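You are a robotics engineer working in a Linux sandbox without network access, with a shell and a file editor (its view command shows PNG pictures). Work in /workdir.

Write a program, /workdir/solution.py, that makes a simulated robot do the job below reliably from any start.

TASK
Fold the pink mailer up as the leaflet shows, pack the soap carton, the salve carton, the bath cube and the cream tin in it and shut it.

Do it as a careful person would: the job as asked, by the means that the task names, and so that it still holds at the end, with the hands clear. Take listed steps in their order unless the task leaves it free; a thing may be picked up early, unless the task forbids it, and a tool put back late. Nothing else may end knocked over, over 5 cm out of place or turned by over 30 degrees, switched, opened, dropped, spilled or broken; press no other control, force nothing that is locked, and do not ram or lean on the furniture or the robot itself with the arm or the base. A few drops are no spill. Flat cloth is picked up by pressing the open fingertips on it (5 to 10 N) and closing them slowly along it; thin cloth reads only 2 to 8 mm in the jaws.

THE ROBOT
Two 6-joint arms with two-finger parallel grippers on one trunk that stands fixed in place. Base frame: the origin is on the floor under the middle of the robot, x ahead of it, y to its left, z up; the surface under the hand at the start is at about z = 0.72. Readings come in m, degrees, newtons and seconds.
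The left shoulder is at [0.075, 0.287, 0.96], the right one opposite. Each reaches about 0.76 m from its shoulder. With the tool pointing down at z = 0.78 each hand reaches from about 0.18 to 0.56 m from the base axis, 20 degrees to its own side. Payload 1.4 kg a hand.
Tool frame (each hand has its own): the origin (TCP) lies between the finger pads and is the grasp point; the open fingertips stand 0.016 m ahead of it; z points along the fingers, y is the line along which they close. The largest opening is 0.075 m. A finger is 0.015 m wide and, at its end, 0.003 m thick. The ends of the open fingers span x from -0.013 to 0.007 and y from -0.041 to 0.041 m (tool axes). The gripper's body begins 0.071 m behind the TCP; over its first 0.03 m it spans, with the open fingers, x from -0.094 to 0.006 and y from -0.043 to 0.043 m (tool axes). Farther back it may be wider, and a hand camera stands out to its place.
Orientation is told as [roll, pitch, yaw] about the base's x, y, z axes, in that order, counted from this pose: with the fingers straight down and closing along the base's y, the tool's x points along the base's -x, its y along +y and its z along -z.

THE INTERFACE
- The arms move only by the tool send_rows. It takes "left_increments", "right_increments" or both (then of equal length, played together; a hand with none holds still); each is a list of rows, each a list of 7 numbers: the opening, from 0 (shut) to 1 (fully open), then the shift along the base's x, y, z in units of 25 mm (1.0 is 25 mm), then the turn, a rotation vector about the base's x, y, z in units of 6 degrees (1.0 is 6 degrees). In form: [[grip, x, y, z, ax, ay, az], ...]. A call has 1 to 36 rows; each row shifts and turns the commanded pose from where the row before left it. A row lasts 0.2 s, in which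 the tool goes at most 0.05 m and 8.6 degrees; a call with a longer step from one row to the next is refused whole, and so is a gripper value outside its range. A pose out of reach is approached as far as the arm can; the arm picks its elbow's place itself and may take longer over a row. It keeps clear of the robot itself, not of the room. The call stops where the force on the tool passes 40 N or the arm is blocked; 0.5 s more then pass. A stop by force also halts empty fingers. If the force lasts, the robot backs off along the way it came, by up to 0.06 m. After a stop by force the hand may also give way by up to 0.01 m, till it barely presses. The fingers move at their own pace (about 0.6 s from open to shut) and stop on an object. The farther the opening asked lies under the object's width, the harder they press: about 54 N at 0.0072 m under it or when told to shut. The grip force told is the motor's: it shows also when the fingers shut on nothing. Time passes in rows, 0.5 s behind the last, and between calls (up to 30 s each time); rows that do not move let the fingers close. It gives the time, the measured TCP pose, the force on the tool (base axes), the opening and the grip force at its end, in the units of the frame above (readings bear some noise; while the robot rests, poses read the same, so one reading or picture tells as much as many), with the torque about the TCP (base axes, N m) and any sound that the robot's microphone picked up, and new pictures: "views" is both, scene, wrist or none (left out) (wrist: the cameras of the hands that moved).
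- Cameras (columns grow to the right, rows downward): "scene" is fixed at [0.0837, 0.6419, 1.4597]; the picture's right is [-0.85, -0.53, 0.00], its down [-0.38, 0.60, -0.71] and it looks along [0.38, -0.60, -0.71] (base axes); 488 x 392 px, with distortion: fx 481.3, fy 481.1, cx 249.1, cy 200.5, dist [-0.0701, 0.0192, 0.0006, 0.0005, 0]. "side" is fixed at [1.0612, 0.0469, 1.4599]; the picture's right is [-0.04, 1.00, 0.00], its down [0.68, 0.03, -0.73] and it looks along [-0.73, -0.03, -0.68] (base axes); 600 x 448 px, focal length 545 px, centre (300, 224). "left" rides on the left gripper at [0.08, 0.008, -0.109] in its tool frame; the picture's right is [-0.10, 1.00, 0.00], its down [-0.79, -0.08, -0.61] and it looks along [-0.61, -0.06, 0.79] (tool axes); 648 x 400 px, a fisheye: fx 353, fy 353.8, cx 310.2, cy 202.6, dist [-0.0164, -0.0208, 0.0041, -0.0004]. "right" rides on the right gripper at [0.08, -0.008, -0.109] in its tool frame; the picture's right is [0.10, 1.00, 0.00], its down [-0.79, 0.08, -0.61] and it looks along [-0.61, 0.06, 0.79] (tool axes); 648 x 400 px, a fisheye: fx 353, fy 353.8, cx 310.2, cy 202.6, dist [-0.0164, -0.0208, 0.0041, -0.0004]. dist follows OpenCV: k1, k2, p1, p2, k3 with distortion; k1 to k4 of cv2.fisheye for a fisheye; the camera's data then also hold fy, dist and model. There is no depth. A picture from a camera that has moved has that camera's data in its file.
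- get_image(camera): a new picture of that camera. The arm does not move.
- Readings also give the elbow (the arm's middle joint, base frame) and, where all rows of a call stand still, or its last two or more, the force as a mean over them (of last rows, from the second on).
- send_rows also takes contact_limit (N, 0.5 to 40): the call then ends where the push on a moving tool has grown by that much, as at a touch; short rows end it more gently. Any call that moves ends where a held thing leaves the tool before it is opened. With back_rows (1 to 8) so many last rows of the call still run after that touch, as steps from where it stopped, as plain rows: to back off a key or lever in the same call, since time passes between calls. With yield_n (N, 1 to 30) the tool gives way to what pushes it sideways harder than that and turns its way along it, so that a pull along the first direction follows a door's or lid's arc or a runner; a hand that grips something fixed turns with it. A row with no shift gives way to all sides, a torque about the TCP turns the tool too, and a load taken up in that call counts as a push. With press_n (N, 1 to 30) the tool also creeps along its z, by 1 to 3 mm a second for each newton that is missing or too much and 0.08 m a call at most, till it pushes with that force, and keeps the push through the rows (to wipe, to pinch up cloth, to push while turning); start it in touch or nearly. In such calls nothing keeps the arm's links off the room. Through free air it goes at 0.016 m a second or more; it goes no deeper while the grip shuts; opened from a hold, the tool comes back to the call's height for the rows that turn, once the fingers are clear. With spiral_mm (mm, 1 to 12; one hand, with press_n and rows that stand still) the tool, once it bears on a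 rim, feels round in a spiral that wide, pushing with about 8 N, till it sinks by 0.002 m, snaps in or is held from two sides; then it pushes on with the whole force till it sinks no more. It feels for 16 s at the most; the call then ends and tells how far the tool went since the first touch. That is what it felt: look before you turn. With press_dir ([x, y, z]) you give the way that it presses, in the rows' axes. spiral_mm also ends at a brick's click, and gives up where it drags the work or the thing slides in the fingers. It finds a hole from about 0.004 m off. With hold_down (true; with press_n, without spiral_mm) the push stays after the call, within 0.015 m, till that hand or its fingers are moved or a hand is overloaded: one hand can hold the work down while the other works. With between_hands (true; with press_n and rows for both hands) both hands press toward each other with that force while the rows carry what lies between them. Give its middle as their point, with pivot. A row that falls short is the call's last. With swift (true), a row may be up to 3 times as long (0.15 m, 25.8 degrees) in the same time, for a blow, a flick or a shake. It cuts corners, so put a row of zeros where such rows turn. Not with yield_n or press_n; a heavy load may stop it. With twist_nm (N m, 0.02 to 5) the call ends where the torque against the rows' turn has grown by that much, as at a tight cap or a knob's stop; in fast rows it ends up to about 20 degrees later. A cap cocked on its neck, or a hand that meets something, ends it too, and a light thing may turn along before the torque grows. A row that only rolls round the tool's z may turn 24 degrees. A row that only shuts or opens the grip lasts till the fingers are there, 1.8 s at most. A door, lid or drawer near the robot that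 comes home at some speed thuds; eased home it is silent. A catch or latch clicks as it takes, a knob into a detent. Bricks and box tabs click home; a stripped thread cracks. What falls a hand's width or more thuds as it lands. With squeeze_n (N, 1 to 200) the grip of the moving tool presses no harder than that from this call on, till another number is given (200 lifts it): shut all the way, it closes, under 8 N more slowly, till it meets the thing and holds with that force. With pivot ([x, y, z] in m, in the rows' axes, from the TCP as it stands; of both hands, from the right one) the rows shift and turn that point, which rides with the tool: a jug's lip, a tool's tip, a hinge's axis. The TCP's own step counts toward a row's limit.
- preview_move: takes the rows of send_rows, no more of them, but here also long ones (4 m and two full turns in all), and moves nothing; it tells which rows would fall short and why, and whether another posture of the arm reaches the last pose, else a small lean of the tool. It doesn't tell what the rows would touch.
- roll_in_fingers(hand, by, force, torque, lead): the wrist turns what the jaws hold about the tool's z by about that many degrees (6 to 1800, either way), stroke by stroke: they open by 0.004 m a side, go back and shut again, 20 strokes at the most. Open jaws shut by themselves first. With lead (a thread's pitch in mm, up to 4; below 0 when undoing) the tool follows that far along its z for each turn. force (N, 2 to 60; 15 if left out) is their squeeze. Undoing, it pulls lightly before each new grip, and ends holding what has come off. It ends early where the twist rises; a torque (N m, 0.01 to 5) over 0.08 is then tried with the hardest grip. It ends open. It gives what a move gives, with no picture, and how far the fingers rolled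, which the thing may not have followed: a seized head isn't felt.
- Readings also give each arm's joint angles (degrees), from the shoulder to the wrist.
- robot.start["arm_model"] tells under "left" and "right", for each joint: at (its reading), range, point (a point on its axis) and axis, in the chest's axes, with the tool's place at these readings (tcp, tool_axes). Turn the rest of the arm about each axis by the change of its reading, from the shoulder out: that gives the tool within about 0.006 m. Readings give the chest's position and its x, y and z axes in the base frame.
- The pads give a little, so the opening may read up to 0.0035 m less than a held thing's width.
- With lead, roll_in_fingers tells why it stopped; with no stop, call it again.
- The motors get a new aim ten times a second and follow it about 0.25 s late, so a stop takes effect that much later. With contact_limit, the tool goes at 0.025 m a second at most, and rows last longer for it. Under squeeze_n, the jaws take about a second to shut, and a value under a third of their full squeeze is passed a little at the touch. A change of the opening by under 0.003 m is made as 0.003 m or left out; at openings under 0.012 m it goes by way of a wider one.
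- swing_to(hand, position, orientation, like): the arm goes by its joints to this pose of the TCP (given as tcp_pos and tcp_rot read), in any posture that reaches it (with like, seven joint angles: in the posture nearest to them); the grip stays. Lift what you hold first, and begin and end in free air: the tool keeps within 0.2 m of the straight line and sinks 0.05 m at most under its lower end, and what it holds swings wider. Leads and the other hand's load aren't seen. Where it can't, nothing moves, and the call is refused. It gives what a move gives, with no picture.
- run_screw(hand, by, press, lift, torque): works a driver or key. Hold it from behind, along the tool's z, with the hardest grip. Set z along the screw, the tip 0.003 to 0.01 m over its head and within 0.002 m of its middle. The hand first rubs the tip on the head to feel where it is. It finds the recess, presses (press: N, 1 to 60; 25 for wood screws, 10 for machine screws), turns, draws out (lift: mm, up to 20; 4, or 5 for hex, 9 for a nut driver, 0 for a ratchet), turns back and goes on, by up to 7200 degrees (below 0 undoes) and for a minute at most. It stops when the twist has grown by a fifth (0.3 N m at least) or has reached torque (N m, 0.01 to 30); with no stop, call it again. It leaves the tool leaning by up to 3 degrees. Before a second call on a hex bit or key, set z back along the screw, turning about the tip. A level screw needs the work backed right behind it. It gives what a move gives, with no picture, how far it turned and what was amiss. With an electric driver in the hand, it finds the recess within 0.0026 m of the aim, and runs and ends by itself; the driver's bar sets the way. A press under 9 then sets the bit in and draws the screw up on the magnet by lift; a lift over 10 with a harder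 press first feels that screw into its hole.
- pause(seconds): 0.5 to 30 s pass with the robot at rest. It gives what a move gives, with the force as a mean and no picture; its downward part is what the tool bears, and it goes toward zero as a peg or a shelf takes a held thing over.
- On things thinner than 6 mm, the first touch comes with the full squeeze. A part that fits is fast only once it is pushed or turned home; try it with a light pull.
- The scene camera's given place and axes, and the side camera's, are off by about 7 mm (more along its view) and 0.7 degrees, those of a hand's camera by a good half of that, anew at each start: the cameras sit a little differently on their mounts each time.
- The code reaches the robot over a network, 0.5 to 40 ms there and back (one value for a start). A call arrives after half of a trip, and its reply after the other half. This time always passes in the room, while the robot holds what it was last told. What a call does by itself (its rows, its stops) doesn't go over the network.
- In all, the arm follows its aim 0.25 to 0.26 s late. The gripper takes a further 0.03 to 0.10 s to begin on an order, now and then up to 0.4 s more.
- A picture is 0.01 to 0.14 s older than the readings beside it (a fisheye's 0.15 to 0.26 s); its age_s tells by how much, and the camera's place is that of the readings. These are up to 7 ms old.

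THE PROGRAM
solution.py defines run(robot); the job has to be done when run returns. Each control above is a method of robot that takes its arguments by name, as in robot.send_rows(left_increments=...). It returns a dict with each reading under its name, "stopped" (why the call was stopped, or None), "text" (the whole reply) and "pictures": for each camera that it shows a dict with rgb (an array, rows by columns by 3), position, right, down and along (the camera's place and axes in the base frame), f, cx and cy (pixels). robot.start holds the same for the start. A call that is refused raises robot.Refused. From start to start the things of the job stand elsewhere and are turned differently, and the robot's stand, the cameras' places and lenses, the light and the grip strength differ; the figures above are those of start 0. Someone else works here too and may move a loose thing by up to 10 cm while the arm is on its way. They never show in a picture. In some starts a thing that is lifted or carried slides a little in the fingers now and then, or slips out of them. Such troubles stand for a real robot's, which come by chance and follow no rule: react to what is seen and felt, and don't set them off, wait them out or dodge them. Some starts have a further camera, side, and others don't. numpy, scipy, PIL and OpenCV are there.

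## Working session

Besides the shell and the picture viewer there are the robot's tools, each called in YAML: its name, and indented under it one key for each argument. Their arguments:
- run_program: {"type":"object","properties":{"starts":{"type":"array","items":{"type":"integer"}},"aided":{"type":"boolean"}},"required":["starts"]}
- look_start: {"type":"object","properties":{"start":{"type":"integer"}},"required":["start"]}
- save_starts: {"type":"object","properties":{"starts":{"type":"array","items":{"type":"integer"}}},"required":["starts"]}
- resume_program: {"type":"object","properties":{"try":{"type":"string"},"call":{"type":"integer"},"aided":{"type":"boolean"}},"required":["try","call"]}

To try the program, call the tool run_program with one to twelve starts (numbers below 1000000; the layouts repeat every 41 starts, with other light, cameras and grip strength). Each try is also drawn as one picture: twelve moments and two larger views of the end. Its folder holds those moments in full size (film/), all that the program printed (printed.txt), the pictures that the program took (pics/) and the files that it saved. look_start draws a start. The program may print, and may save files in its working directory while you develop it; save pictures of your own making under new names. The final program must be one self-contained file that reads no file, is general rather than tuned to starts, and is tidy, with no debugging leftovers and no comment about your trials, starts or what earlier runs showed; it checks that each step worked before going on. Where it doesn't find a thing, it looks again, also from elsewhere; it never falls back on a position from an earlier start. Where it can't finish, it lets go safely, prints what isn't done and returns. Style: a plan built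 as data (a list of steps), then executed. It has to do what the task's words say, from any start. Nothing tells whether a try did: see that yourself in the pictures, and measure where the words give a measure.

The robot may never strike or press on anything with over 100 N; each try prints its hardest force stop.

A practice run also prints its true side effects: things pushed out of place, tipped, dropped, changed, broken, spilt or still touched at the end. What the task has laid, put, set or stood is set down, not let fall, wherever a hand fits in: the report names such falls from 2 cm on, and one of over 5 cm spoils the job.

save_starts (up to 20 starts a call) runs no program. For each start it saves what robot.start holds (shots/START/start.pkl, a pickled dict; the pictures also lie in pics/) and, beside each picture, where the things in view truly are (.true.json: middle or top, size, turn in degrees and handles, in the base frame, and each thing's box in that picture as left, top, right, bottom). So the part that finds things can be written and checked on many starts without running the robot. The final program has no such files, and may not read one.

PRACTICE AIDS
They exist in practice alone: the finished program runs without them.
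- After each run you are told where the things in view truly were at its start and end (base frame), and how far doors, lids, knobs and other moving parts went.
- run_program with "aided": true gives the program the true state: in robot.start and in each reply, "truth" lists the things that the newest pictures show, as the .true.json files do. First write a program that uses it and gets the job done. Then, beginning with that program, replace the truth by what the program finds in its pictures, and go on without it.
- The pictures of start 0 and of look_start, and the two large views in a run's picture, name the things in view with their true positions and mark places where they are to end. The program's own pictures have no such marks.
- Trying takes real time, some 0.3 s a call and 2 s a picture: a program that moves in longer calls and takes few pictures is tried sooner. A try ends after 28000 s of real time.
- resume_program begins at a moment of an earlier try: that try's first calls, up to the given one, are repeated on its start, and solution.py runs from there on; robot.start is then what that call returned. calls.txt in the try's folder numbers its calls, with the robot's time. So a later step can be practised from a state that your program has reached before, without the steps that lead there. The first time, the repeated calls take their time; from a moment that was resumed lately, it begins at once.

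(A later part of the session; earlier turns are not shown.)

```bash
cd /workdir/dev; cat body.py geo.py
```

```text
from kin import *
from scipy.spatial import cKDTree
from scipy.spatial.distance import cdist

# ---------------------------------------------------------------- moving the hands
# Poses are those of the point between the fingers' ends, with the tool's axes, in
# the world: the base's frame, raised to the table.

HANDS = ('left', 'right')
TABLE = frame(origin=(0, 0, 720))
TIPS = frame(origin=(0, 0, 15.5))
OPEN = 75.0
TRUNK = np.array([155.0, 131.0])
STIFFNESS = np.array([78.0, 78.0, 78.0, 10.0, 10.0, 10.0])
FRICTION = np.array([0.25, 0.76, 0.28, 0.15, 0.34, 0.35])


FINGER = np.array([(0, -6, 6, 2.5), (15, -19, 7, 5), (35, -37, 8, 10), (50, -53, 9, 17), (63, -84, 10, 28)], float)


class Trouble(Exception):
    """A step did not go as planned."""


def block(*spans, step=14.0):
    """Points on the faces of a box."""
    axes = [np.linspace(a, b, math.ceil((b - a) / step) + 1) for a, b in spans]
    grid = np.stack(np.meshgrid(*axes), -1).reshape(-1, 3)
    return grid[np.any([(grid[:, i] == a) | (grid[:, i] == b) for i, (a, b) in enumerate(spans)], 0)]


def finger_points(opening):
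    points = []
    for depth in (0, 7, 15, 25, 35, 43, 50, 57, 63):
        low, high, thick = (np.interp(depth, FINGER[:, 0], FINGER[:, i]) for i in (1, 2, 3))
        for x in np.linspace(low, high, 3 + depth // 15):
            points += [(x, s * (opening / 2 + y), -depth) for s in (1, -1) for y in (0, thick)]
    return np.array(points)


@functools.lru_cache(maxsize=None)
def hand_shape(opening, side):
    """Balls (x, y, z, radius) that stand for the gripper, in the frame of its tips."""
    wide = max(30 + opening / 2, 66 - opening / 2)
    points = np.concatenate([finger_points(opening), block((-94, 10), (-wide, wide), (-88, -68), step=20),
                             block((-94, 6), (-43, 43), (-102, -88), step=20)])
    balls = [(-44, 0, -depth, 31) for depth in (120, 140, 160, 185)] + [(-80, 0, -112, 18), (86, -8 * side, -138, 19)]
    balls += [(x, -8 * side, -138, 7) for x in range(-10, 70, 10)]
    return np.concatenate([np.c_[points, np.zeros(len(points))], balls])


def gap(first, second):
    return (cdist(first[:, :3], second[:, :3]) - first[:, 3:] - second[:, 3]).min()


def trunk_gap(shape):
    """What is left of the room that the robot keeps between an arm and its own trunk."""
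    beyond = shape[:, [0, 2]] - TRUNK
    return (np.linalg.norm(np.maximum(beyond, 0), axis=1) + np.minimum(beyond.max(1), 0) - shape[:, 3]).min() - 12


class Hand:
    """One arm with what is known of its errors, and what it was last told."""

    def __init__(self, name, start):
        self.name = name
        self.side = 1 if name == 'right' else -1
        self.arm = Arm(start['arm_model'][name], np.array(start['chest position']))
        self.mount = inverse(tool_pose(start, name) @ TIPS) @ camera_pose(start['pictures'][name])
        self.way = np.zeros(6)
        self.force = np.zeros(6)
        self.set_errors(np.zeros(18))
        self.read(start)
        self.aim = tool_pose(start, name)
        self.goal, self.opening = self.pose, min(OPEN, self.width)
        self.wanted = self.joints

    def set_errors(self, errors):
        """Offsets of the joints, of the camera on the hand and of the arm's foot: six numbers each."""
        self.errors = errors
        self.offsets = errors[:6] * [0, 1, 1, 1, 1, 1]
        foot = frame(origin=self.arm.points[0])
        self.base = inverse(TABLE) @ foot @ nudge(errors[12:]) @ inverse(foot)
        self.camera = self.mount @ nudge(errors[6:12])

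    def read(self, reply):
        self.joints = self.arm.joints(tool_pose(reply, self.name))
        self.width = 1000 * reply[self.name + '_grip_width']
        self.felt = np.array(reply[self.name + '_contact_force'])

    def pose_at(self, joints):
        return self.base @ self.arm.chain(joints + self.offsets)[0] @ TIPS

    @property
    def pose(self):
        return self.pose_at(self.joints)

    def joints_for(self, pose):
        joints = self.arm.joints(inverse(self.base) @ pose @ inverse(TIPS))
        return None if joints is None else joints - self.offsets

    def margin(self, pose):
        return self.arm.margin(self.joints_for(pose))

    def shape(self, pose, opening):
        """Balls that stand for the hand and its arm, in the world."""
        hand = hand_shape(2 * round(float(opening) / 2), self.side)
        tool, points, axes = self.arm.chain(self.joints_for(pose) + self.offsets)
        _, shoulder, elbow, wrist, yoke, _ = carry(self.base, points)
        centre = carry(self.base @ tool, self.arm.centre)
        links = [np.c_[np.linspace(shoulder, elbow, 8), np.full(8, 36)], np.c_[np.linspace(elbow, wrist, 9), np.full(9, 36)],
                 [(*wrist, 45), (*(centre + 65 * unit(yoke - centre)), 37), (*(wrist + centre) / 2, 36)]]
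        return np.concatenate([np.c_[carry(pose, hand[:, :3]), hand[:, 3]], *links])

    def levers(self, joints):
        """The joints' torques for a unit push of the tips along, and a unit twist about, each of the world's axes."""
        tool, points, axes = self.arm.chain(joints)
        return np.c_[np.cross(axes, (tool @ TIPS)[:3, 3] - points) / 1000, axes]

    def lacking(self):
        """The further push at the tips that would make up for the joints' lag."""
        give = np.degrees(self.levers(self.joints)[:, :3] / STIFFNESS[:, None])
        return np.linalg.solve(give.T @ give + 0.004 * np.eye(3), give.T @ (self.wanted - self.joints))

    def aim_for(self, pose, opening, force):
        """What to tell the arm to bring the tips to a pose and push there: led ahead by the joints' friction and give."""
        joints = self.joints_for(pose)
        self.way = np.clip(self.way + (joints - self.wanted) / 0.03, -1, 1)
        lead = FRICTION * self.way + np.degrees(self.levers(joints) @ force / STIFFNESS)
        self.wanted, self.goal, self.opening, self.force = joints, pose, opening, force
        return self.arm.chain(joints + lead)[0], min(1.0, max(0.0, float(opening) / OPEN))

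    def step_to(self, aim):
        """The shift and turn to a new aim, in the units of a row."""
        step = np.r_[(aim - self.aim)[:3, 3] / 25, turn_of(aim[:3, :3] @ self.aim[:3, :3].T) / 6]
        self.aim = aim
        return step


class Body:
    """Both hands."""

    clicks, draw = 0, np.random.default_rng(0)  #OLD

    def __init__(self, robot):
        self.robot = robot
        self.hands = {name: Hand(name, robot.start) for name in HANDS}
        self.left, self.right = self.hands.values()
        self.reply, self.clicks, self.draw = robot.start, 0, np.random.default_rng(0)

    def lay_out(self, paths, speed):
        """Cuts paths of (pose, opening, force) into steps of one row, the same number for each hand."""
        steps = {hand: [(hand.goal, hand.opening, hand.force)] for hand in paths}
        for index in range(max(map(len, paths.values()))):
            legs, count = {}, 1
            for hand, path in paths.items():
                begin = steps[hand][-1]
                point = path[index] if index < len(path) else begin
                point = point if isinstance(point, tuple) else (point,)
                end = tuple(old if new is None else np.asarray(new, float)
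                            for old, new in zip(begin, point + (None, None)))
                far = np.linalg.norm((end[0] - begin[0])[:3, 3]) / speed
                round_ = np.linalg.norm(turn_of(end[0][:3, :3] @ begin[0][:3, :3].T)) / min(8.0, 2 + speed / 4)
                count = max(count, math.ceil(max(far, round_, np.linalg.norm((end[2] - begin[2]) * [1, 1, 1, 5, 5, 5]) / 4)))
                legs[hand] = begin, end
            for hand, (begin, end) in legs.items():
                for share in np.arange(1, count + 1) / count:
                    steps[hand].append((blend(begin[0], end[0], share), begin[1] + share * (end[1] - begin[1]),
                                        begin[2] + share * (end[2] - begin[2])))
        return {hand: list_[1:] for hand, list_ in steps.items()}

    def check(self, steps):
        """Raises where a hand would not reach, or the arms would meet."""
        for hand, list_ in steps.items():
            for pose, opening, _ in list_:
                if hand.margin(pose) < 1 or trunk_gap(hand.shape(pose, opening)) < 0:
                    raise Trouble(f'the {hand.name} hand cannot reach {pose[:3, 3].round()}')
        shapes = {hand: hand.shape(hand.goal, hand.opening) for hand in self.hands.values()}
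        least = min(8.0, gap(*shapes.values()) - 1)
        for index in range(len(next(iter(steps.values())))):
            shapes.update({hand: hand.shape(*list_[index][:2]) for hand, list_ in steps.items()})
            if gap(*shapes.values()) < least:
                raise Trouble('the arms would meet')

    def move(self, paths, speed=30.0, wait=0, **options):
        steps = self.lay_out(paths, speed)
        self.check(steps)
        aims = [{hand: hand.aim_for(*step) for hand, step in zip(steps, together)} for together in zip(*steps.values())]
        aims += aims[-1:] * wait
        for _ in range(6):
            aims = self.play(aims, options)
            if not aims:
                return
        raise Trouble('the fingers keep catching on something')

    def play(self, aims, options):
        """Sends the aims as rows. Gives those that are left if something that open fingers only brushed has stopped them."""
        rows = []
        for index, together in enumerate(aims):
            new = {hand: (grip, hand.step_to(aim)) for hand, (aim, grip) in together.items()}
            parts = math.ceil(max(max(np.linalg.norm(step[:3]) / 1.95, np.linalg.norm(step[3:]) / 1.4, 1e-9)
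                                  for _, step in new.values()))
            rows += [(index, {hand: [grip, *(step / parts).tolist()] for hand, (grip, step) in new.items()})] * parts
        for first in range(0, len(rows), 36):
            call = rows[first:first + 36]
            reply = self.robot.send_rows(views='none', **options,
                                         **{hand.name + '_increments': [row[hand] for _, row in call] for hand in aims[0]})
            self.take(reply)
            if reply['stopped'] or any('out of reach' in key for key in reply):
                for hand in aims[0]:
                    hand.aim = tool_pose(reply, hand.name)
                lost = re.search(r'row (\d+).*held thing left', str(reply['stopped']))
                index = call[min(int(lost[1]), len(call)) - 1][0] if lost else None
                if lost and all(grip > 0 for _, grip in aims[index].values()):
                    return aims[index:]
                for hand in aims[0]:
                    hand.goal, hand.wanted, hand.force = hand.pose, hand.joints, np.zeros(6)
                raise Trouble(f'a move was stopped: {reply["stopped"] or "out of reach"}')
        return []

    def route(self, hand, poses):
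        """Poses along a way through these, on which the joints turn evenly; None where one is out of reach."""
        if min(map(hand.margin, poses)) < 1:
            return None
        way = []
        for a, b in zip(poses, poses[1:]):
            first, last = hand.joints_for(a), hand.joints_for(b)
            count = math.ceil(max(np.linalg.norm((b - a)[:3, 3]) / 30, np.abs(last - first).max() / 6, 1e-9))
            way += [hand.pose_at(first + share * (last - first)) for share in np.arange(1, count + 1) / count] + [b]
        return way

    def room(self, hand, pose, opening, things):
        """How far the hand and its arm keep from the things, the table, the trunk and the other arm."""
        shape = hand.shape(pose, opening)
        other = self.left if hand is self.right else self.right
        near = things.query(shape[:, :3], distance_upper_bound=100)[0]
        return min((near - shape[:, 3]).min(), (shape[:, 2] - shape[:, 3]).min(), trunk_gap(shape), pose[0, 3] - TRUNK[0] - 15,
                   gap(shape, other.shape(other.goal, other.opening)) - 6)

    def find_way(self, hand, pose, opening, points):
        """A clear way to a pose: straight, over the top, or round by poses drawn at random."""
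        def raised(base, height, aside=0):
            return frame(base[:3, :3], [base[0, 3], base[1, 3] - hand.side * aside, max(height, base[2, 3])])

        def detours():
            yield []
            for aside in (0, 60, 120):
                for height in (70, 110, 150, 200):
                    yield [raised(here, height, aside), raised(pose, height, aside)]
            for _ in range(150):
                yield [frame(turn(draw.normal(0, 12, 3)) @ end[:3, :3], end[:3, 3] + draw.normal([-30, -40 * hand.side, 60], 45))
                       for end in (here, pose)]

        if hand.margin(pose) < 1:
            raise Trouble(f'the {hand.name} hand cannot reach {pose[:3, 3].round()}')
        here, things, draw = hand.goal, cKDTree(points), self.draw
        ends = [(end, self.room(hand, end, opening, things) - 1.5) for end in (here, pose)]
        for between in detours():
            way = self.route(hand, [here, *between, pose])
            if way and all(self.room(hand, step, opening, things) >= min(
                    18, *(room + np.linalg.norm((step - end)[:3, 3]) / 8 for end, room in ends))
                    for step in way[len(way) // 2::4] + way):
                return way
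        raise Trouble(f'no clear way for the {hand.name} hand to {pose[:3, 3].round()}')

    def take(self, reply):
        self.reply = reply
        self.clicks += str(reply.get('heard')).count('click')
        for hand in self.hands.values():
            hand.read(reply)
import collections
import contextlib
import copy
import functools
import itertools
import math
import re
import cv2
import numpy as np
from scipy.spatial.transform import Rotation

# ---------------------------------------------------------------- geometry
# Lengths are in millimetres and angles in degrees throughout.

DOWN = np.diag([-1.0, 1.0, -1.0])
X, Y, Z = np.eye(3)


def unit(v):
    v = np.asarray(v, float)
    return v / (np.linalg.norm(v, axis=-1, keepdims=True) + 1e-12)


def turn(vector):
    """Rotation matrix of a rotation vector."""
    return cv2.Rodrigues(np.radians(np.asarray(vector, float)))[0]


def turn_of(matrix):
    return Rotation.from_matrix(matrix).as_rotvec(degrees=True)


def frame(rotation=np.eye(3), origin=(0, 0, 0)):
    pose = np.eye(4)
    pose[:3, :3], pose[:3, 3] = rotation, origin
    return pose


def inverse(pose):
    return frame(pose[:3, :3].T, -pose[:3, :3].T @ pose[:3, 3])


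def carry(pose, points):
    return np.asarray(points, float) @ pose[:3, :3].T + pose[:3, 3]


def about(point, vector):
    """The rigid motion that turns about an axis through a point."""
    rotation, point = turn(vector), np.asarray(point, float)
    return frame(rotation, point - rotation @ point)


def nudge(six):
    return frame(turn(six[3:6]), six[:3])


def blend(a, b, share):
    rotation = turn(share * turn_of(b[:3, :3] @ a[:3, :3].T)) @ a[:3, :3]
    return frame(rotation, a[:3, 3] + share * (b[:3, 3] - a[:3, 3]))


def offset(a, b, radius=100):
    """How far apart two poses are, at that distance from their origins."""
    return np.linalg.norm((a - b)[:3, 3]) + radius * np.radians(np.linalg.norm(turn_of(a[:3, :3] @ b[:3, :3].T)))


def wrap(angle, period=360.0):
    return (angle + period / 2) % period - period / 2


def camera_pose(picture):
    u, _, vt = np.linalg.svd(np.array([picture['right'], picture['down'], picture['along']], float).T)
    return frame(u @ vt, 1000 * np.asarray(picture['position'], float))


def project(picture, pose, points):
    """Pixels of points for a camera at that pose; NaN where they cannot be seen."""
    p = (np.asarray(points, float) - pose[:3, 3]) @ pose[:3, :3]
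    k = picture.get('dist')
    radius = np.hypot(p[..., 0], p[..., 1]) + 1e-9
    angle = np.arctan2(radius, p[..., 2])
    if picture.get('model') == 'fisheye':
        a = np.minimum(angle, 1.45)
        s = a * a
        scale = a * (1 + s * (k[0] + s * (k[1] + s * (k[2] + s * k[3])))) / radius
        x, y = p[..., 0] * scale, p[..., 1] * scale
    else:
        scale = np.tan(np.minimum(angle, 0.95)) / radius
        x, y = p[..., 0] * scale, p[..., 1] * scale
        if k is not None:
            s = x * x + y * y
            gain = 1 + s * (k[0] + s * (k[1] + s * k[4]))
            x, y = (x * gain + 2 * k[2] * x * y + k[3] * (s + 2 * x * x),
                    y * gain + k[2] * (s + 2 * y * y) + 2 * k[3] * x * y)
    return np.stack([picture['f'] * x + picture['cx'], picture.get('fy', picture['f']) * y + picture['cy']], -1)


def rays(picture, pose, pixels):
    """Directions of the lines of sight through pixels."""
    pixels = np.asarray(pixels, float).reshape(-1, 1, 2)
    lens = np.array([[picture['f'], 0, picture['cx']], [0, picture.get('fy', picture['f']), picture['cy']], [0, 0, 1]])
    k = picture.get('dist')
    if picture.get('model') == 'fisheye':
        flat = cv2.fisheye.undistortPoints(pixels, lens, np.asarray(k, float))
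    else:
        flat = cv2.undistortPoints(pixels, lens, None if k is None else np.asarray(k, float))
    flat = flat.reshape(-1, 2)
    return unit(np.c_[flat, np.ones(len(flat))]) @ pose[:3, :3].T


def sample(image, pixels, border=0):
    pixels = np.asarray(pixels, np.float32)
    return cv2.remap(image, pixels[..., 0], pixels[..., 1], cv2.INTER_LINEAR, borderValue=border)
```

```bash
cd /workdir/dev; cat job.py
```

```text
from calib import *

# ---------------------------------------------------------------- the job's state, and looking at it


def tilted(yaw=0, out=0, back=0):
    """A hand that points down with its camera toward -y, turned by yaw, its top then leant toward +x and +y."""
    return turn([-back, out, 0]) @ turn(Z * (90 + yaw)) @ DOWN


def at(point, rotation, tip=(0, 0, 0)):
    """The hand's pose that brings one of its own points to a point."""
    return frame(rotation, np.asarray(point, float) - rotation @ np.asarray(tip, float))


def moved(pose, x=0, y=0, z=0):
    return frame(origin=(x, y, z)) @ pose


def drawn_back(pose, by):
    return pose @ frame(origin=-by * Z)


def load(*force):
    """A waypoint that only changes the push."""
    return None, None, force


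def jaws(opening):
    """A waypoint that only changes the opening."""
    return None, opening


LID_ROOM = block((-150, 150), (-170, 200), (0, 215), step=25)


class Job:
    """The robot, and what it knows of the things on the table."""

    rehearsing = False

    def __init__(self, robot):
        self.robot, self.body = robot, Body(robot)
        self.fixed = {name: inverse(TABLE) @ camera_pose(picture)
                      for name, picture in robot.start['pictures'].items() if name not in HANDS}
        self.calibrated = False
        self.mailer, self.items, self.packed = None, {}, set()
        self.near, self.far, self.right, self.left = 100.0, 900.0, -650.0, 650.0
        self.keep_free = np.zeros((0, 2))
        self.watching = {}

    def require(self, condition, complaint):
        if not condition:
            raise Trouble(complaint)

    def move(self, paths, **options):
        for hand in paths:
            self.watching.pop(hand.name, None)
        return self.body.move(paths, **options)

    def pause(self, seconds):
        self.body.take(self.robot.pause(seconds=seconds))

    def obstacles(self, but=None):
        wall = block((self.far, self.far), (self.right, self.left), (0, 300), step=20)
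        things = [self.mailer, *(item for name, item in self.items.items() if name != but)]
        return np.concatenate([wall + np.outer(wall[:, 2], X) / 5, *(thing.points for thing in things)])

    def travel(self, hand, pose, opening, speed=40.0, wait=0, but=None, held=None):
        way = self.body.find_way(hand, pose, held or opening, self.obstacles(but))
        self.move({hand: [(step, opening, np.zeros(6)) for step in way]}, speed=speed, wait=wait)

    def view(self, camera, picture=None):
        picture = picture or self.robot.get_image(camera=camera)['pictures'][camera]
        hand = self.body.hands.get(camera)
        balls = np.concatenate([arm.shape(arm.pose, arm.width) for arm in self.body.hands.values() if arm is not hand])
        balls = balls[(balls[:, 3] > 0) | (np.arange(len(balls)) % 5 == 0)]
        if hand:
            doubt = np.array([1.2, 0.3]) * (1 + np.linalg.norm(hand.force[:3]) / 4) if self.calibrated else (30, 5)
            return View(picture, hand.pose @ hand.camera, doubt, balls, hand)
        return View(picture, self.fixed[camera], (0.7, 0.1) if self.calibrated else (7, 0.7), balls)

    def views(self, hands):
        return [self.view(camera) for camera in (*(hand.name for hand in hands), *self.fixed)]

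    def watch_pose(self, hand):
        """A pose beside the mailer, clear of its lid's swing, from which the hand's camera sees much of it."""
        picture, centre = self.robot.start['pictures'][hand.name], self.mailer.pose[:3, 3]
        options = []
        for heading, far, height, lean in itertools.product((55, 70, 85, 100), (200, 240), (130, 170), (15, 25, 35)):
            swing = turn(Z * hand.side * heading)
            pose = frame(swing @ turn(-Y * lean) @ DOWN, centre + swing @ [-far, 0, height])
            if hand.margin(pose) > 8:
                column, row = project(picture, pose @ hand.camera, self.mailer.points[::10]).T
                seen = np.mean((row > 0) & (row < 200) & (column > 0) & (column < 648))
                options.append((seen - far / 2000 + self.body.draw.normal(0, 0.01), pose))
        things = cKDTree(np.r_[self.obstacles(), carry(self.mailer.pose, LID_ROOM)])
        for _, pose in sorted(options, key=lambda option: -option[0]):
            if self.body.room(hand, pose, 0, things) > 22:
                return pose
        raise Trouble(f'there is no place for the {hand.name} hand to watch from')

    def stand_back(self, *hands):
        """Brings the hands to where they watch the mailer."""
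        for hand in hands:
            then = self.watching.get(hand.name)
            if then is None or offset(then, self.mailer.pose, 200) > 20:
                self.travel(hand, self.watch_pose(hand), 0, wait=1)
                self.watching[hand.name] = self.mailer.pose

    def look(self, hands, loose=()):
        """Finds the mailer anew, with these creases taken as unknown. Gives how far it was off, and the views."""
        views, before = self.views(hands), self.mailer
        found = follow(before, views, loose)[0]
        right, wrong = agreement(found, views)
        creeping = [crease for crease in ('front', 'back', 'lid') if before.angles[crease] > 8]
        self.mailer = before.changed(found.pose, {crease: found.angles[crease] for crease in (*loose, *creeping)})
        self.require(right > 4 * wrong + 2000, 'the mailer is not seen well')
        return offset(found.pose, before.pose), views

    def survey(self, loose=()):
        hands = list(self.body.hands.values())
        self.stand_back(*hands)
        return self.look(hands, loose)[1]

    def on_mat(self, margin=0):
        x, y = GROUND[..., 0], GROUND[..., 1]
        return (x > self.near + margin) & (x < self.far - margin) & (y > self.right + margin) & (y < self.left - margin)

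    def find_items(self, views, names):
        """Looks for these items all over the table; gives the names of those that do not show."""
        found = {name: find_item(Thing(name, FORMS[name], np.eye(4)), views, self.on_mat(-30)) for name in names}
        self.items.update({name: item for name, item in found.items() if item})
        return [name for name, item in found.items() if not item]

    def seek_items(self, names):
        """Looks for these items from above either side of the table till all are found."""
        missing = self.find_items(self.views([]), names)
        for aside, ahead in ((300, 330), (420, 400), (220, 400), (380, 280)):
            for hand in self.body.hands.values() if missing else ():
                with contextlib.suppress(Trouble):
                    self.travel(hand, frame(turn(-Y * 20) @ DOWN, (ahead, -hand.side * aside, 150)), OPEN, wait=1)
                    missing = self.find_items([self.view(hand.name)], missing)
        self.require(not missing, f'the {" and the ".join(missing)} cannot be found')

    def calibration_poses(self, hand):
        """Poses of many kinds from which the hand's camera sees a good part of the flat blank."""
        picture, centre = self.robot.start['pictures'][hand.name], self.mailer.pose[:3, 3]
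        things, draw = cKDTree(self.obstacles()), self.body.draw
        for _ in range(4000):
            rotation = turn([hand.side * draw.uniform(-15, 55), draw.uniform(-35, 15), 0]) @ turn(
                Z * hand.side * draw.uniform(-70, 110)) @ DOWN
            pose = frame(rotation, centre + draw.uniform([-120, -50, 65], [100, 200, 170]) * [1, -hand.side, 1])
            if hand.margin(pose) > 8 and pose[0, 3] < centre[0] + 100:
                column, row = project(picture, pose @ hand.camera, carry(self.mailer.pose, BLANK.rim)).T
                seen = (row > 0) & (row < 240) & (column > 0) & (column < 648)
                if seen.mean() > 0.5 and np.ptp(BLANK.rim[seen, 0]) > 300 and self.body.room(hand, pose, OPEN, things) > 55:
                    yield pose

    def get_bearings(self):
        """Finds the blank, works out the errors of arms and cameras from pictures of it, and maps the table."""
        hands, stiff = list(self.body.hands.values()), np.r_[30, 30, 10, np.full(len(BLANK.creases), 0.01)]
        self.calibrated = False
        views = self.views(hands)
        self.mailer = fit(search(Thing('mailer', BLANK, np.eye(4)), views, range(-180, 180, 5)), views, stiff, WIDE)[0]
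        self.far = self.mailer.pose[0, 3] + 290
        shots = []

        def note(view, camera):
            located = locate_camera(view, self.mailer)
            if located:
                shots.append((camera, view, view.hand.joints if view.hand else view.pose, *located))

        for view, camera in zip(views, (*HANDS, *self.fixed)):
            note(view, camera)
        for hand, other in (hands, hands[::-1]):
            self.stand_back(other)
            for pose in itertools.islice(self.calibration_poses(hand), 22):
                if sum(shot[0] == hand.name for shot in shots) < 11:
                    with contextlib.suppress(Trouble):
                        self.travel(hand, pose, OPEN, wait=1)
                        note(self.view(hand.name), hand.name)
        self.stand_back(*hands)
        for camera in (*HANDS, *self.fixed):
            note(self.view(camera), camera)
        self.require(all(sum(shot[0] == name for shot in shots) > 5 for name in HANDS), 'the blank is not seen well')
        motion, miss = calibrate(hands, [(view.hand, *rest) for _, view, *rest in shots])
        for hand in hands:
            hand.goal = hand.pose_at(hand.wanted)
        self.mailer = self.mailer.changed(motion @ self.mailer.pose)
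        self.require(miss < 1.2, 'the pictures of the blank do not agree')
        located = {}
        for camera, view, _, pose, _ in shots:
            view.pose, view.doubt = motion @ pose, (1.2, 0.3)
            located[camera] = view.pose
        self.fixed = {camera: located[camera] for camera in self.fixed if camera in located}
        self.calibrated = True
        views = [shot[1] for shot in shots]
        self.near, self.far, self.right, self.left = map_table(views, self.mailer)
        missing = self.find_items(views, GOODS)
        if missing:
            self.seek_items(missing)

    def let_go(self, first='right'):
        """One hand after the other takes its push off, opens and draws back from whatever it touches."""
        for hand in sorted(self.body.hands.values(), key=lambda hand: hand.name != first):
            if hand.name not in self.watching:
                opening = min(OPEN, hand.width + (0 if hand.width < 1.2 else 30 if hand.width < 20 else 10))
                for point in ((hand.pose, None, np.zeros(6)), jaws(opening)):
                    with contextlib.suppress(Trouble):
                        self.move({hand: [point]}, wait=2, squeeze_n=200)
                for pose in (moved(drawn_back(hand.goal, 75), z=10), moved(hand.goal, z=75), drawn_back(hand.goal, 35)):
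                    with contextlib.suppress(Trouble):
                        self.move({hand: [pose]}, speed=10, wait=1)
                        break


class Side:
    """One hand at its side of the mailer. Poses are given as for the right side and are mirrored for the left."""

    def __init__(self, job, name):
        self.job, self.name, self.hand = job, name, job.body.hands[name]
        self.mirror, self.mirror_tool = np.diag([self.hand.side, 1, 1, 1]), np.diag([1, self.hand.side, 1, 1])

    @property
    def other(self):
        return Side(self.job, HANDS[self.name == 'left'])

    @property
    def axes(self):
        return (self.job.mailer.pose @ self.mirror)[:3, :3]

    @property
    def here(self):
        return self.mirror @ inverse(self.job.mailer.pose) @ self.hand.goal @ self.mirror_tool

    def world(self, pose):
        return self.job.mailer.pose @ self.mirror @ pose @ self.mirror_tool

    def crease(self, name):
        return name if name in BLANK.creases else f'{self.name} {name}'

    def angle(self, name):
        return self.job.mailer.angles[self.crease(name)]

    def expect(self, angles):
        self.job.mailer = self.job.mailer.changed(angles={self.crease(name): angle for name, angle in angles.items()})

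    def go(self, *waypoints, **options):
        """Moves through waypoints: poses, or (pose, opening, push) with None for what stays."""
        path = []
        for point in waypoints:
            pose, opening, force = ((point if isinstance(point, tuple) else (point,)) + (None, None))[:3]
            if force is not None:
                force = (np.r_[force, np.zeros(6)][:6].reshape(2, 3) @ self.axes.T * [[1], [self.hand.side]]).ravel()
            path.append((None if pose is None else self.world(pose), opening, force))
        return self.job.move({self.hand: path}, **options)

    def approach(self, pose, opening, confirm=False):
        """Travels to a pose by a clear way. With confirm it then makes sure that the mailer is still in its place."""
        self.job.travel(self.hand, self.world(pose), opening, wait=int(confirm))
        if confirm:
            before = self.job.mailer
            self.job.require(self.job.look([self.hand])[0] < 12, 'the mailer has moved')
            self.job.mailer = self.job.mailer.changed(blend(before.pose, self.job.mailer.pose, 0.5))

    def track(self, poses, most=9.0, within=5.0):
        """Goes from pose to pose and pushes as much harder as it takes to get there."""
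        force = self.axes.T @ self.hand.force[:3]
        for pose in poses:
            for _ in range(3):
                self.go((pose, None, force), speed=7)
                force = force + 0.9 * self.axes.T @ self.hand.lacking()
                force *= min(1, most / (np.linalg.norm(force) + 1e-9))
                if np.linalg.norm((self.hand.pose - self.hand.goal)[:3, 3]) < within:
                    break


def thinned(points):
    return 10.0 * np.unique(np.round(points / 10), axis=0)


class Rehearsal(Job):
    """A stand-in for the job that only notes, in the mailer's frame, the poses that actions take and the room they need."""

    rehearsing = True

    def __init__(self, job):
        self.__dict__.update(job.__dict__)
        self.body = copy.copy(job.body)
        self.body.hands = {name: copy.copy(hand) for name, hand in job.body.hands.items()}
        self.poses, self.room = [], np.zeros((0, 3))

    def move(self, paths, **options):
        room = [self.room, carry(inverse(self.mailer.pose), self.mailer.points)]
        for hand, path in paths.items():
            for pose, opening, _ in path:
                hand.width = hand.opening = hand.opening if opening is None else opening
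                if pose is not None:
                    hand.goal, local = pose, inverse(self.mailer.pose) @ pose
                    self.poses.append((hand, local, hand.opening))
                    balls = hand_shape(2 * round(hand.opening / 2), hand.side)
                    room += [carry(local, balls[:, :3]) + np.outer(balls[:, 3], way) for way in (X, -X, Y, -Y, -Z)]
        self.room = thinned(np.concatenate(room))
        return {}

    def travel(self, hand, pose, opening, **options):
        self.move({hand: [(pose, opening, None)]})

    def look(self, hands, loose=()):
        return 0, []

    def skip(self, *_):
        pass

    require = stand_back = survey = pause = skip

    def slack(self, stance, floor=0.0):
        """What is to spare, roughly in degrees, with the mailer at that pose; the count ends once it is under floor."""
        room = carry(stance, self.room)
        least = min((stance[0, 3] - self.near + 20) / 3, (self.far - (room[:, 0] - room[:, 2] / 5).max()) / 3)
        for index, (hand, local, opening) in enumerate(self.poses):
            pose = stance @ local
            least = min(least, hand.margin(pose), (pose[0, 3] - self.near + 42) / 3 if pose[2, 3] < 12 else 99)
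            if least >= floor and pose[0, 3] < 420:
                least = min(least, trunk_gap(hand.shape(pose, opening)) / 1.5)
            if least < floor:
                self.poses.insert(0, self.poses.pop(index))
                break
        return least

    def footprint(self, stance):
        return carry(stance, self.room[self.room[:, 2] < 40])[:, :2]
```

```bash
cd /workdir/dev; cat plan.py things.py
```

```text
from folds import *

# ---------------------------------------------------------------- the goods
# For each: its width between the fingers, the turn after which it is the same again, its
# place in the mailer, how far before its middle it is taken and the hand's lean.

Packing = collections.namedtuple('Packing', 'width period x y ahead lean')
PACKING = {
    'soap carton': Packing(42, 180, -43, 4, 4, 28),
    'salve carton': Packing(22, 180, -1, 4, 4, 28),
    'bath cube': Packing(36, 90, 39, 23, 5, 37),
    'cream tin': Packing(44, 15, 42, -19, -2, 22),
}


def grasp(name):
    """The hand's pose in the frame of an item that lies as it will in the mailer."""
    return at((0, -PACKING[name].ahead, 7.5), tilted(0, 0, -PACKING[name].lean))


def radius(name):
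    return math.hypot(*SIZES[name][:2]) / 2


def best_grasp(job, hand, item):
    """The slack and the pose of the best way for this hand to take the item."""
    things, opening = cKDTree(job.obstacles(but=item.name)), PACKING[item.name].width + 16
    options = []
    for angle in range(90, 450, PACKING[item.name].period):
        pose = item.pose @ on_table(0, 0, angle) @ grasp(item.name)
        slack = min(hand.margin(pose), hand.margin(moved(pose, z=45)), 30)
        if slack > 0:
            shape = hand.shape(pose, opening)
            slack = min(slack, trunk_gap(shape) / 1.5, 3 * (things.query(shape[:, :3])[0] - shape[:, 3]).min())
        options.append((slack, pose))
    return max(options, key=lambda option: option[0])


def pick_up(job, hand, name):
    """Goes over the item, looks again where it is and takes it."""
    width = PACKING[name].width
    for _ in range(4):
        before = job.items[name]
        job.travel(hand, moved(best_grasp(job, hand, before)[1], z=45), width + 16, wait=1)
        views = job.views([hand])
        found = (find_item(before, views[:1], near(before.pose[:3, 3], 20))
                 or find_item(before, views, near(before.pose[:3, 3], 140) & job.on_mat(-40)))
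        if not found:
            job.seek_items([name])
            continue
        job.items[name] = found
        slack, pose = best_grasp(job, hand, found)
        if offset(hand.goal, moved(pose, z=45), 30) < 14:
            job.require(slack > 1, f'the {name} cannot be taken where it lies')
            job.move({hand: [moved(pose, z=28), pose]}, speed=8, wait=1)
            job.move({hand: [(moved(pose, z=-0.2), 0)]}, wait=5, squeeze_n=9)
            job.require(abs(hand.width - width + 1) < 4.5, f'the {name} is not in the fingers')
            return
    raise Trouble(f'the {name} is not where it was seen')


def put_down(job, hand, name, pose):
    job.move({hand: [(moved(pose, z=6), None, None), (pose, None, np.r_[-Z, 0, 0, 0])]}, speed=6, wait=1)
    job.move({hand: [(moved(pose, z=0.2), PACKING[name].width + 4, np.zeros(6))]}, wait=2, squeeze_n=200)
    job.move({hand: [(moved(pose, z=25), None, None)]}, speed=10)


@contextlib.contextmanager
def holding(job, hand, name):
    """Takes the item, and puts it back if what is done with it goes wrong."""
    pick_up(job, hand, name)
    source = hand.goal
    try:
        yield
    except Trouble:
        if not hand.opening and hand.width > PACKING[name].width - 6:
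            job.move({hand: [moved(hand.goal, z=max(0, 75 - hand.goal[2, 3]))]}, speed=10)
            job.travel(hand, moved(source, z=30), 0, speed=25, but=name, held=PACKING[name].width)
            put_down(job, hand, name, source)
        raise


def in_the_way(job, points):
    spots = cKDTree(points)
    return [name for name, item in job.items.items()
            if name not in job.packed and spots.query(item.pose[:2, 3])[0] < radius(name) + 12]


def set_aside(job, name, points):
    """Slides an item, just clear of the table, to the nearest spot where it will not be in the way."""
    hand = job.body.left if job.items[name].pose[1, 3] > job.mailer.pose[1, 3] else job.body.right
    item, taken = job.items[name], cKDTree(np.r_[points, job.keep_free])
    others = np.array([other.pose[:2, 3] for other in job.items.values() if other is not item])
    spots = GROUND[::3, ::3][job.on_mat(radius(name))[::3, ::3]]
    spots = spots[(taken.query(spots)[0] > radius(name) + 22) & (cdist(spots, others).min(1) > 90)]
    spots = spots[np.argsort(np.linalg.norm(spots - item.pose[:2, 3], axis=1))]

    def placed(spot, by):
        return item.changed(on_table(*spot, yaw_of(item.pose) + by))

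    goals = (placed(spot, by) for spot in spots[:300] for by in (0, 30, -30))
    goal = next((goal for goal in goals if hand.margin(goal.pose @ inverse(item.pose) @ best_grasp(job, hand, item)[1]) > 10
                 and best_grasp(job, hand, goal)[0] > 10), None)
    job.require(goal, f'there is no room to set the {name} aside')
    with holding(job, hand, name):
        begin, end = hand.goal, goal.pose @ inverse(job.items[name].pose) @ hand.goal
        height = 8 if cdist(np.linspace(begin[:2, 3], end[:2, 3], 20), others).min() > 75 else 30
        job.move({hand: [moved(begin, z=height), moved(end, z=height)]}, speed=12)
        put_down(job, hand, name, end)
    job.items[name] = goal
    job.move({hand: [moved(end, z=45)]})


def make_room(job, points):
    """Sets aside what lies among these points, beginning with what is easiest to take."""
    for name in sorted(in_the_way(job, points), key=lambda name: -max(
            best_grasp(job, hand, job.items[name])[0] for hand in job.body.hands.values())):
        set_aside(job, name, points)


def pack(side, name):
    """Takes an item from the table, sets it down at its place in the mailer and looks whether it is there."""
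    job, hand, packing = side.job, side.hand, PACKING[name]
    place = on_table(packing.x, packing.y, 0, CARD)
    above = moved(place @ grasp(name), y=-12, z=68)
    if job.rehearsing:
        job.move({hand: [(job.mailer.pose @ pose, packing.width, None) for pose in (above, place @ grasp(name))]})
        return
    job.stand_back(side.other.hand)
    with holding(job, hand, name):
        job.move({hand: [moved(hand.goal, z=32)]}, speed=10)
        job.travel(hand, job.mailer.pose @ above, 0, speed=25, wait=1, but=name, held=packing.width)
        job.require(hand.width > packing.width - 6, f'the {name} has slipped out')
        job.look([hand])
        job.move({hand: [job.mailer.pose @ above, job.mailer.pose @ moved(place @ grasp(name), z=25)]}, speed=8)
        put_down(job, hand, name, job.mailer.pose @ place @ grasp(name))
    job.items[name] = job.items[name].changed(job.mailer.pose @ place @ on_table(0, 0, 90))
    job.move({hand: [(job.mailer.pose @ above, packing.width + 4), jaws(OPEN)]}, speed=12, wait=2)
    job.require(job.view(hand.name).agreement(job.items[name])[0] > 250, f'the {name} does not show at its place')
    job.packed.add(name)


# ---------------------------------------------------------------- placing the mailer


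def handles(side, poses):
    """Poses, best first, in which the hand can lead the mailer through these poses of its own."""
    job, hand = side.job, side.hand
    if side.angle('outer') > 70:
        return [at((95, -12, 39), tilted(0, 0, -28))]
    spots = [(65, 0), (65, 30)]
    spots += [(135, 0), (135, -25), (135, 25)] if side.angle('outer') < 8 else []
    spots += [(65, 150), (110, 170)] if side.angle('back') < 8 else []
    card, options = cKDTree(job.mailer.points), []
    balls = hand_shape(0, hand.side)
    far = np.linalg.norm(balls[:, :3], axis=1)
    for (x, y), yaw, out, back in itertools.product(spots, (-90, -60, -30, 0, 30, 60, 90), (0, 18), (0, -15, -30)):
        local = at((x, y, 3), tilted(yaw, out, back))
        along = [pose @ inverse(job.mailer.pose) @ side.world(local) for pose in poses]
        slack = min(20, *map(hand.margin, along), *(pose[0, 3] - job.near + 32 for pose in along))
        if slack > 3:
            clear = (card.query(carry(along[0], balls[:, :3]))[0] - 1.5 - balls[:, 3]) / np.clip(far / 80, 0.25, 1)
            slack = min(slack, clear[far > 14].min(), *(trunk_gap(hand.shape(pose, 0)) - 10 for pose in along))
        if slack > 3:
            options.append((slack + x / 15 - abs(y) / 50, local))
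    return [local for _, local in sorted(options, key=lambda option: -option[0])]


def lead(job, goal):
    """Moves the hands that bear on the mailer as if they took it along to the goal, with the pull that this needs."""
    paths, begin = {}, job.mailer.pose
    for hand in job.body.hands.values():
        way = [blend(begin, goal, part) @ inverse(begin) @ hand.goal for part in np.linspace(0, 1, 7)]
        pulls = [np.r_[(b - a)[:2, 3] * 2.6 / max(0.7, np.linalg.norm((b - a)[:2, 3])), -7, 0, 0, 0] for a, b in zip(way, way[1:])]
        paths[hand] = [(None, None, pulls[0])] + [(pose, None, pull) for pose, pull in zip(way[1:], pulls)]
    job.move(paths, speed=9, wait=1)
    job.mailer = job.mailer.changed(blend(begin, goal, 0.9))


def drag(job, stance):
    """Leads the mailer with both hands to the stance, or as far toward it as they can."""
    sides, begin = [Side(job, name) for name in HANDS], job.mailer.pose

    def apart(pair):
        return all(gap(*(side.hand.shape(pose @ inverse(begin) @ side.world(local), 0)
                         for side, local in zip(sides, pair))) > 20 for pose in poses)

    for share in (1, 0.6, 0.3):
        goal = blend(begin, stance, share)
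        poses = [blend(begin, goal, part) for part in (0, 0.55, 1.1)]
        pair = next(filter(apart, itertools.product(*(handles(side, poses)[:12] for side in sides))), None)
        if pair:
            break
    job.require(pair, 'the mailer cannot be moved to where it is needed')
    for side, local in zip(sides, pair):
        if side.angle('outer') > 70:
            clasp(side)
        else:
            side.approach(moved(local, z=28), 0, confirm=side is sides[1])
    down = np.r_[-7 * Z, 0, 0, 0]
    job.move({side.hand: [side.world(local), (None, None, down)] for side, local in zip(sides, pair)}, speed=9)
    with contextlib.suppress(Trouble):
        for _ in range(4):
            lead(job, goal)
            job.look([side.hand for side in sides])
            if offset(job.mailer.pose, goal) < 5:
                break
    job.move({side.hand: [(moved(side.hand.goal, *(side.hand.pose - side.hand.goal)[:2, 3]), None, down)] for side in sides})
    for side in sides:
        (unclasp if side.angle('outer') > 70 else lift_off)(side)


def swept(mailer, stance):
    flat = carry(inverse(mailer.pose), mailer.points[mailer.points[:, 2] < 40])
    return np.concatenate([carry(blend(mailer.pose, stance, part), thinned(flat))[:, :2] for part in np.linspace(0, 1, 9)])


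def rehearse(job, steps):
    rehearsal = Rehearsal(job)
    for step in steps:
        step.action(Side(rehearsal, step.side), *step.arguments)
    return rehearsal


def choose_stance(job, rehearsal):
    """The worth and the pose of the best place for the mailer: easy to reach, near, and with few items in the way."""
    best, here = (-99, None), job.mailer.pose
    for spread in ((120, 140, 48), (20, 24, 6), (8, 8, 2)):
        middle = best[1] or (390, 0, -90)
        for place in itertools.product(*(np.linspace(m - s, m + s, 9 if best[1] is None else 5) for m, s in zip(middle, spread))):
            cost = np.linalg.norm(place[:2] - here[:2, 3]) / 120 + abs(wrap(place[2] - yaw_of(here))) / 30
            worth = min(12, rehearsal.slack(on_table(*place), max(-12, best[0] + cost))) - cost
            if worth > best[0]:
                best = max(best, (worth - 0.8 * len(in_the_way(job, rehearsal.footprint(on_table(*place)))), place))
    return best[0], on_table(*best[1])


def take_stance(job, rehearsal, stance, wanted):
    """Moves the mailer to the stance unless what was rehearsed can be done where it is, and clears the room for that."""
    wanted = min(wanted, rehearsal.slack(stance) - 2)
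    for less in (0, 1, 2, 3):
        if rehearsal.slack(job.mailer.pose) >= max(1.5, wanted - less):
            break
        make_room(job, swept(job.mailer, stance))
        drag(job, stance)
        job.survey()
    job.require(rehearsal.slack(job.mailer.pose) > 1, 'the mailer does not lie where the hands can work on it')
    make_room(job, rehearsal.footprint(job.mailer.pose))


# ---------------------------------------------------------------- the plan

Step = collections.namedtuple('Step', 'title side action arguments bends')
Stage = collections.namedtuple('Stage', 'stance steps')
ATTEMPTS = 4


def stage_options(job):
    """The stages of the job in their order, each as the ways to do it; a way is a list of steps."""
    def wall(name):
        return [[Step(f'raise the {name} wall', side, raise_wall, (name,),
                      {name: (52, 110), f'{side} {name} ear': (-60, 130), f'{side} wing': (-90, 180)})] for side in HANDS]

    def hand_for(name):
        return 'left' if job.items[name].pose[1, 3] > job.mailer.pose[1, 3] else 'right'

    tray = [Step(f'fold the {side} ears in', side, fold_ears, (),
                 {f'{side} back ear': (40, 180), f'{side} front ear': (40, 180)}) for side in HANDS]
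    tray += [Step(f'lift the end of the {side} side', side, start_side_wall, (), {f'{side} inner': (6, 60)}) for side in HANDS]
    tray += [Step(f'fold the {side} side wall', side, fold_side, (),
                  {f'{side} outer': (78, 110), f'{side} inner': None}) for side in HANDS[::-1]]
    goods = [Step(f'pack the {name}', hand_for(name), pack, (name,), {}) for name in GOODS]
    lid = [Step('shut the lid', 'right', shut_lid, (), {'lid': (84, 100)})]
    return [wall('back'), wall('front'), [tray + goods + lid]]


def make_plan(job):
    """Chooses for each stage the way to do it and the mailer's place."""
    plan, state = [], Rehearsal(job)
    for ways in stage_options(job):
        rehearsals = [rehearse(state, steps) for steps in ways]
        (_, stance), steps, rehearsal = max(zip((choose_stance(state, each) for each in rehearsals), ways, rehearsals),
                                            key=lambda option: option[0][0])
        job.keep_free = np.r_[job.keep_free, swept(state.mailer, stance), rehearsal.footprint(stance)]
        state.mailer = rehearsal.mailer.changed(stance)
        plan.append(Stage(stance, steps))
    return plan


def carry_out(job, stage, step):
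    """Does a step and looks whether it worked, again and again if need be."""
    for _ in range(ATTEMPTS):
        try:
            first = step is stage.steps[0]
            take_stance(job, rehearse(job, stage.steps if first else [step]), stage.stance, 7 if first else 3)
            step.action(Side(job, step.side), *step.arguments)
            wanted = {crease: span for crease, span in step.bends.items() if span}
            job.survey(list(wanted))
            for crease, (low, high) in wanted.items():
                job.require(low <= job.mailer.angles[crease] <= high,
                            f'the {crease} is at {job.mailer.angles[crease]:.0f} degrees')
            return
        except (Trouble, job.robot.Refused) as trouble:
            print(f'{step.title}: {trouble}')
            job.let_go(step.side)
            with contextlib.suppress(Trouble):
                job.survey(list(step.bends))
    raise Trouble(f'could not {step.title}')


def prepare(job):
    """Finds the things and makes the plan, as a list of (stage, step)."""
    for _ in range(ATTEMPTS):
        try:
            job.get_bearings()
            return [(stage, step) for stage in make_plan(job) for step in stage.steps]
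        except (Trouble, job.robot.Refused) as trouble:
            print(f'look round: {trouble}')
            job.let_go()
    raise Trouble('could not find the mailer and the goods')


def run(robot):
    job, left = Job(robot), None
    try:
        left = prepare(job)
        while left:
            carry_out(job, *left[0])
            left.pop(0)
    except Trouble as trouble:
        job.let_go()
        print(f'Stopped: {trouble}. Not done: {", ".join(step.title for _, step in left) if left else "anything"}.')
from geo import *

# ---------------------------------------------------------------- the things
# The mailer's frame: the origin is on the table under the middle of the bottom,
# x points to its right side, y to its back, z up.

CARD = 2.7


def mirrored(half):
    return half + [(-x, y) for x, y in reversed(half) if x]


def arc(x, y, radius, begin, end, count=5):
    return [(x + radius * math.cos(a), y + radius * math.sin(a)) for a in np.radians(np.linspace(begin, end, count))]


def die_cut():
    """Panels as name: (parent, point of the crease, its axis, outline in the flat blank)."""
    panels = {
        'bottom': (None, (0, 0), Z, mirrored([(98.3, -54), (98.3, 54)])),
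        'front': ('bottom', (0, -54), -X, mirrored(arc(0, -112, 11, 90, 0) + [(95, -112), (95, -54)])),
        'back': ('bottom', (0, 54), X, mirrored([(95, 54), (95, 111.7)])),
        'lid': ('back', (0, 111.7), X, mirrored([(87, 111.7), (87, 216.2)])),
        'tuck': ('lid', (0, 216.2), X, mirrored([(82, 216.2)] + arc(64, 249.3, 18, 0, 90))),
    }
    ear = [(95, 57), (145, 57), (145, 96), (120, 110), (95, 110)]
    wing = [(87, 115), (103, 119), (118, 131), (130, 147.5), (136, 161), (136, 192), (87, 211)]
    inner = [(163, 51), (219.7, 50), (219.7, 39), (222.3, 37), (222.3, 20), (219.7, 18)]
    inner += [(x, -y) for x, y in reversed(inner)]
    for side, s in (('right ', 1), ('left ', -1)):
        def own(points, sy=1):
            return [(s * x, sy * y) for x, y in points]
        panels.update({
            side + 'front ear': ('front', (s * 95, 0), -s * Y, own(ear, -1)),
            side + 'back ear': ('back', (s * 95, 0), -s * Y, own(ear)),
            side + 'outer': ('bottom', (s * 98.3, 0), -s * Y,
                             own([(98.3, -55.3), (156.3, -55.3), (156.3, 55.3), (98.3, 55.3)])),
            side + 'top': (side + 'outer', (s * 156.3, 0), -s * Y, own([(156.3, -51), (163, -51), (163, 51), (156.3, 51)])),
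            side + 'inner': (side + 'top', (s * 163, 0), -s * Y, own(inner)),
            side + 'wing': ('lid', (s * 87, 0), -s * Y, own(wing)),
        })
    return panels


def round_about(outline, step):
    """Evenly spaced points along an outline, and its direction at each."""
    corners, points, along = np.array(outline, float), [], []
    for a, b in zip(corners, np.roll(corners, -1, 0)):
        count = max(1, round(np.linalg.norm(b - a) / step))
        points += [a + (b - a) * index / count for index in range(count)]
        along += [(b - a) / count] * count
    return np.array(points), np.array(along)


def lifted(points, height):
    return np.c_[points, np.full(len(points), height)]


class Form:
    """Hinged slabs of one thickness, with points on their rims, round their faces and all over them."""

    def __init__(self, parts, thickness):
        self.parts, self.thickness = parts, thickness
        rims, self.faces, clouds = [], [], []
        for index, (_, _, _, outline) in enumerate(parts.values()):
            ring, along = round_about(outline, 5.0)
            for height in (0, thickness):
                rims.append(np.c_[lifted(ring + along / 2, height), lifted(unit(along), 0),
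                                  lifted(np.full(len(ring), thickness - 2 * height), index)])
            layers = np.linspace(0, thickness, 3 + int(thickness / 2))
            self.faces += [(index, lifted(round_about(outline, 12.0)[0], height)) for height in layers]
            rims += [np.array([[*corner, height, *Z, 0, index]]) for corner in outline for height in layers[2:-2:2]]
            contour = np.array(outline, np.float32)
            inner = [(x, y) for x in np.arange(ring[:, 0].min() + 3, ring[:, 0].max(), 7.0)
                     for y in np.arange(ring[:, 1].min() + 3, ring[:, 1].max(), 7.0)
                     if cv2.pointPolygonTest(contour, (x, y), False) > 0]
            clouds.append(lifted(lifted(np.r_[inner, ring], thickness - CARD / 2), index))
        rims, clouds = np.concatenate(rims), np.concatenate(clouds)
        self.rim, self.along, self.across, self.rim_part = rims[:, :3], rims[:, 3:6], rims[:, 6], rims[:, 7].astype(int)
        self.cloud, self.cloud_part = clouds[:, :3], clouds[:, 3].astype(int)
        self.loops = np.concatenate([loop for _, loop in self.faces])
        self.loop_part = np.concatenate([[index] * len(loop) for index, loop in self.faces])
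        self.loop_ends = np.cumsum([len(loop) for _, loop in self.faces])[:-1]
        self.creases = list(parts)[1:]
        self.carries = np.array([[crease in self.line(name) for crease in self.creases] for name in parts], bool)

    def line(self, name):
        """A part and all that it hangs on."""
        return [name] + self.line(self.parts[name][0]) if name else []

    def poses(self, angles):
        """The motion of each part out of the flat form."""
        poses = {}
        for name, (parent, point, axis, _) in self.parts.items():
            poses[name] = poses[parent] @ about((*point, CARD / 2), axis * angles.get(name, 0)) if parent else np.eye(4)
        return poses


BLANK = Form(die_cut(), CARD)


def solid(length, width, height):
    """A block, or with no width a round tin."""
    outline = mirrored([(length / 2, -width / 2), (length / 2, width / 2)]) if width else arc(0, 0, length / 2, 15, 360, 24)
    return Form({'body': (None, (0, 0), Z, outline)}, height)


def on_table(x, y, yaw, z=0.0):
    return frame(turn(Z * yaw), (x, y, z))


def yaw_of(pose):
    return math.degrees(math.atan2(pose[1, 0], pose[0, 0]))


class Thing:
    """Where a thing is thought to be, and how far its creases are bent."""

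    def __init__(self, name, form, pose, angles=None):
        self.name, self.form, self.pose = name, form, pose
        self.angles = dict.fromkeys(form.creases, 0.0) | (angles or {})

    def changed(self, pose=None, angles=None):
        return Thing(self.name, self.form, self.pose if pose is None else pose, self.angles | (angles or {}))

    def part_poses(self):
        return self.pose @ np.array(list(self.form.poses(self.angles).values()))

    def place(self, points, parts):
        poses = self.part_poses[parts]
        return np.einsum('nij,nj->ni', poses[:, :3, :3], points) + poses[:, :3, 3]

    def points(self):
        return self.place(self.form.cloud, self.form.cloud_part)
```

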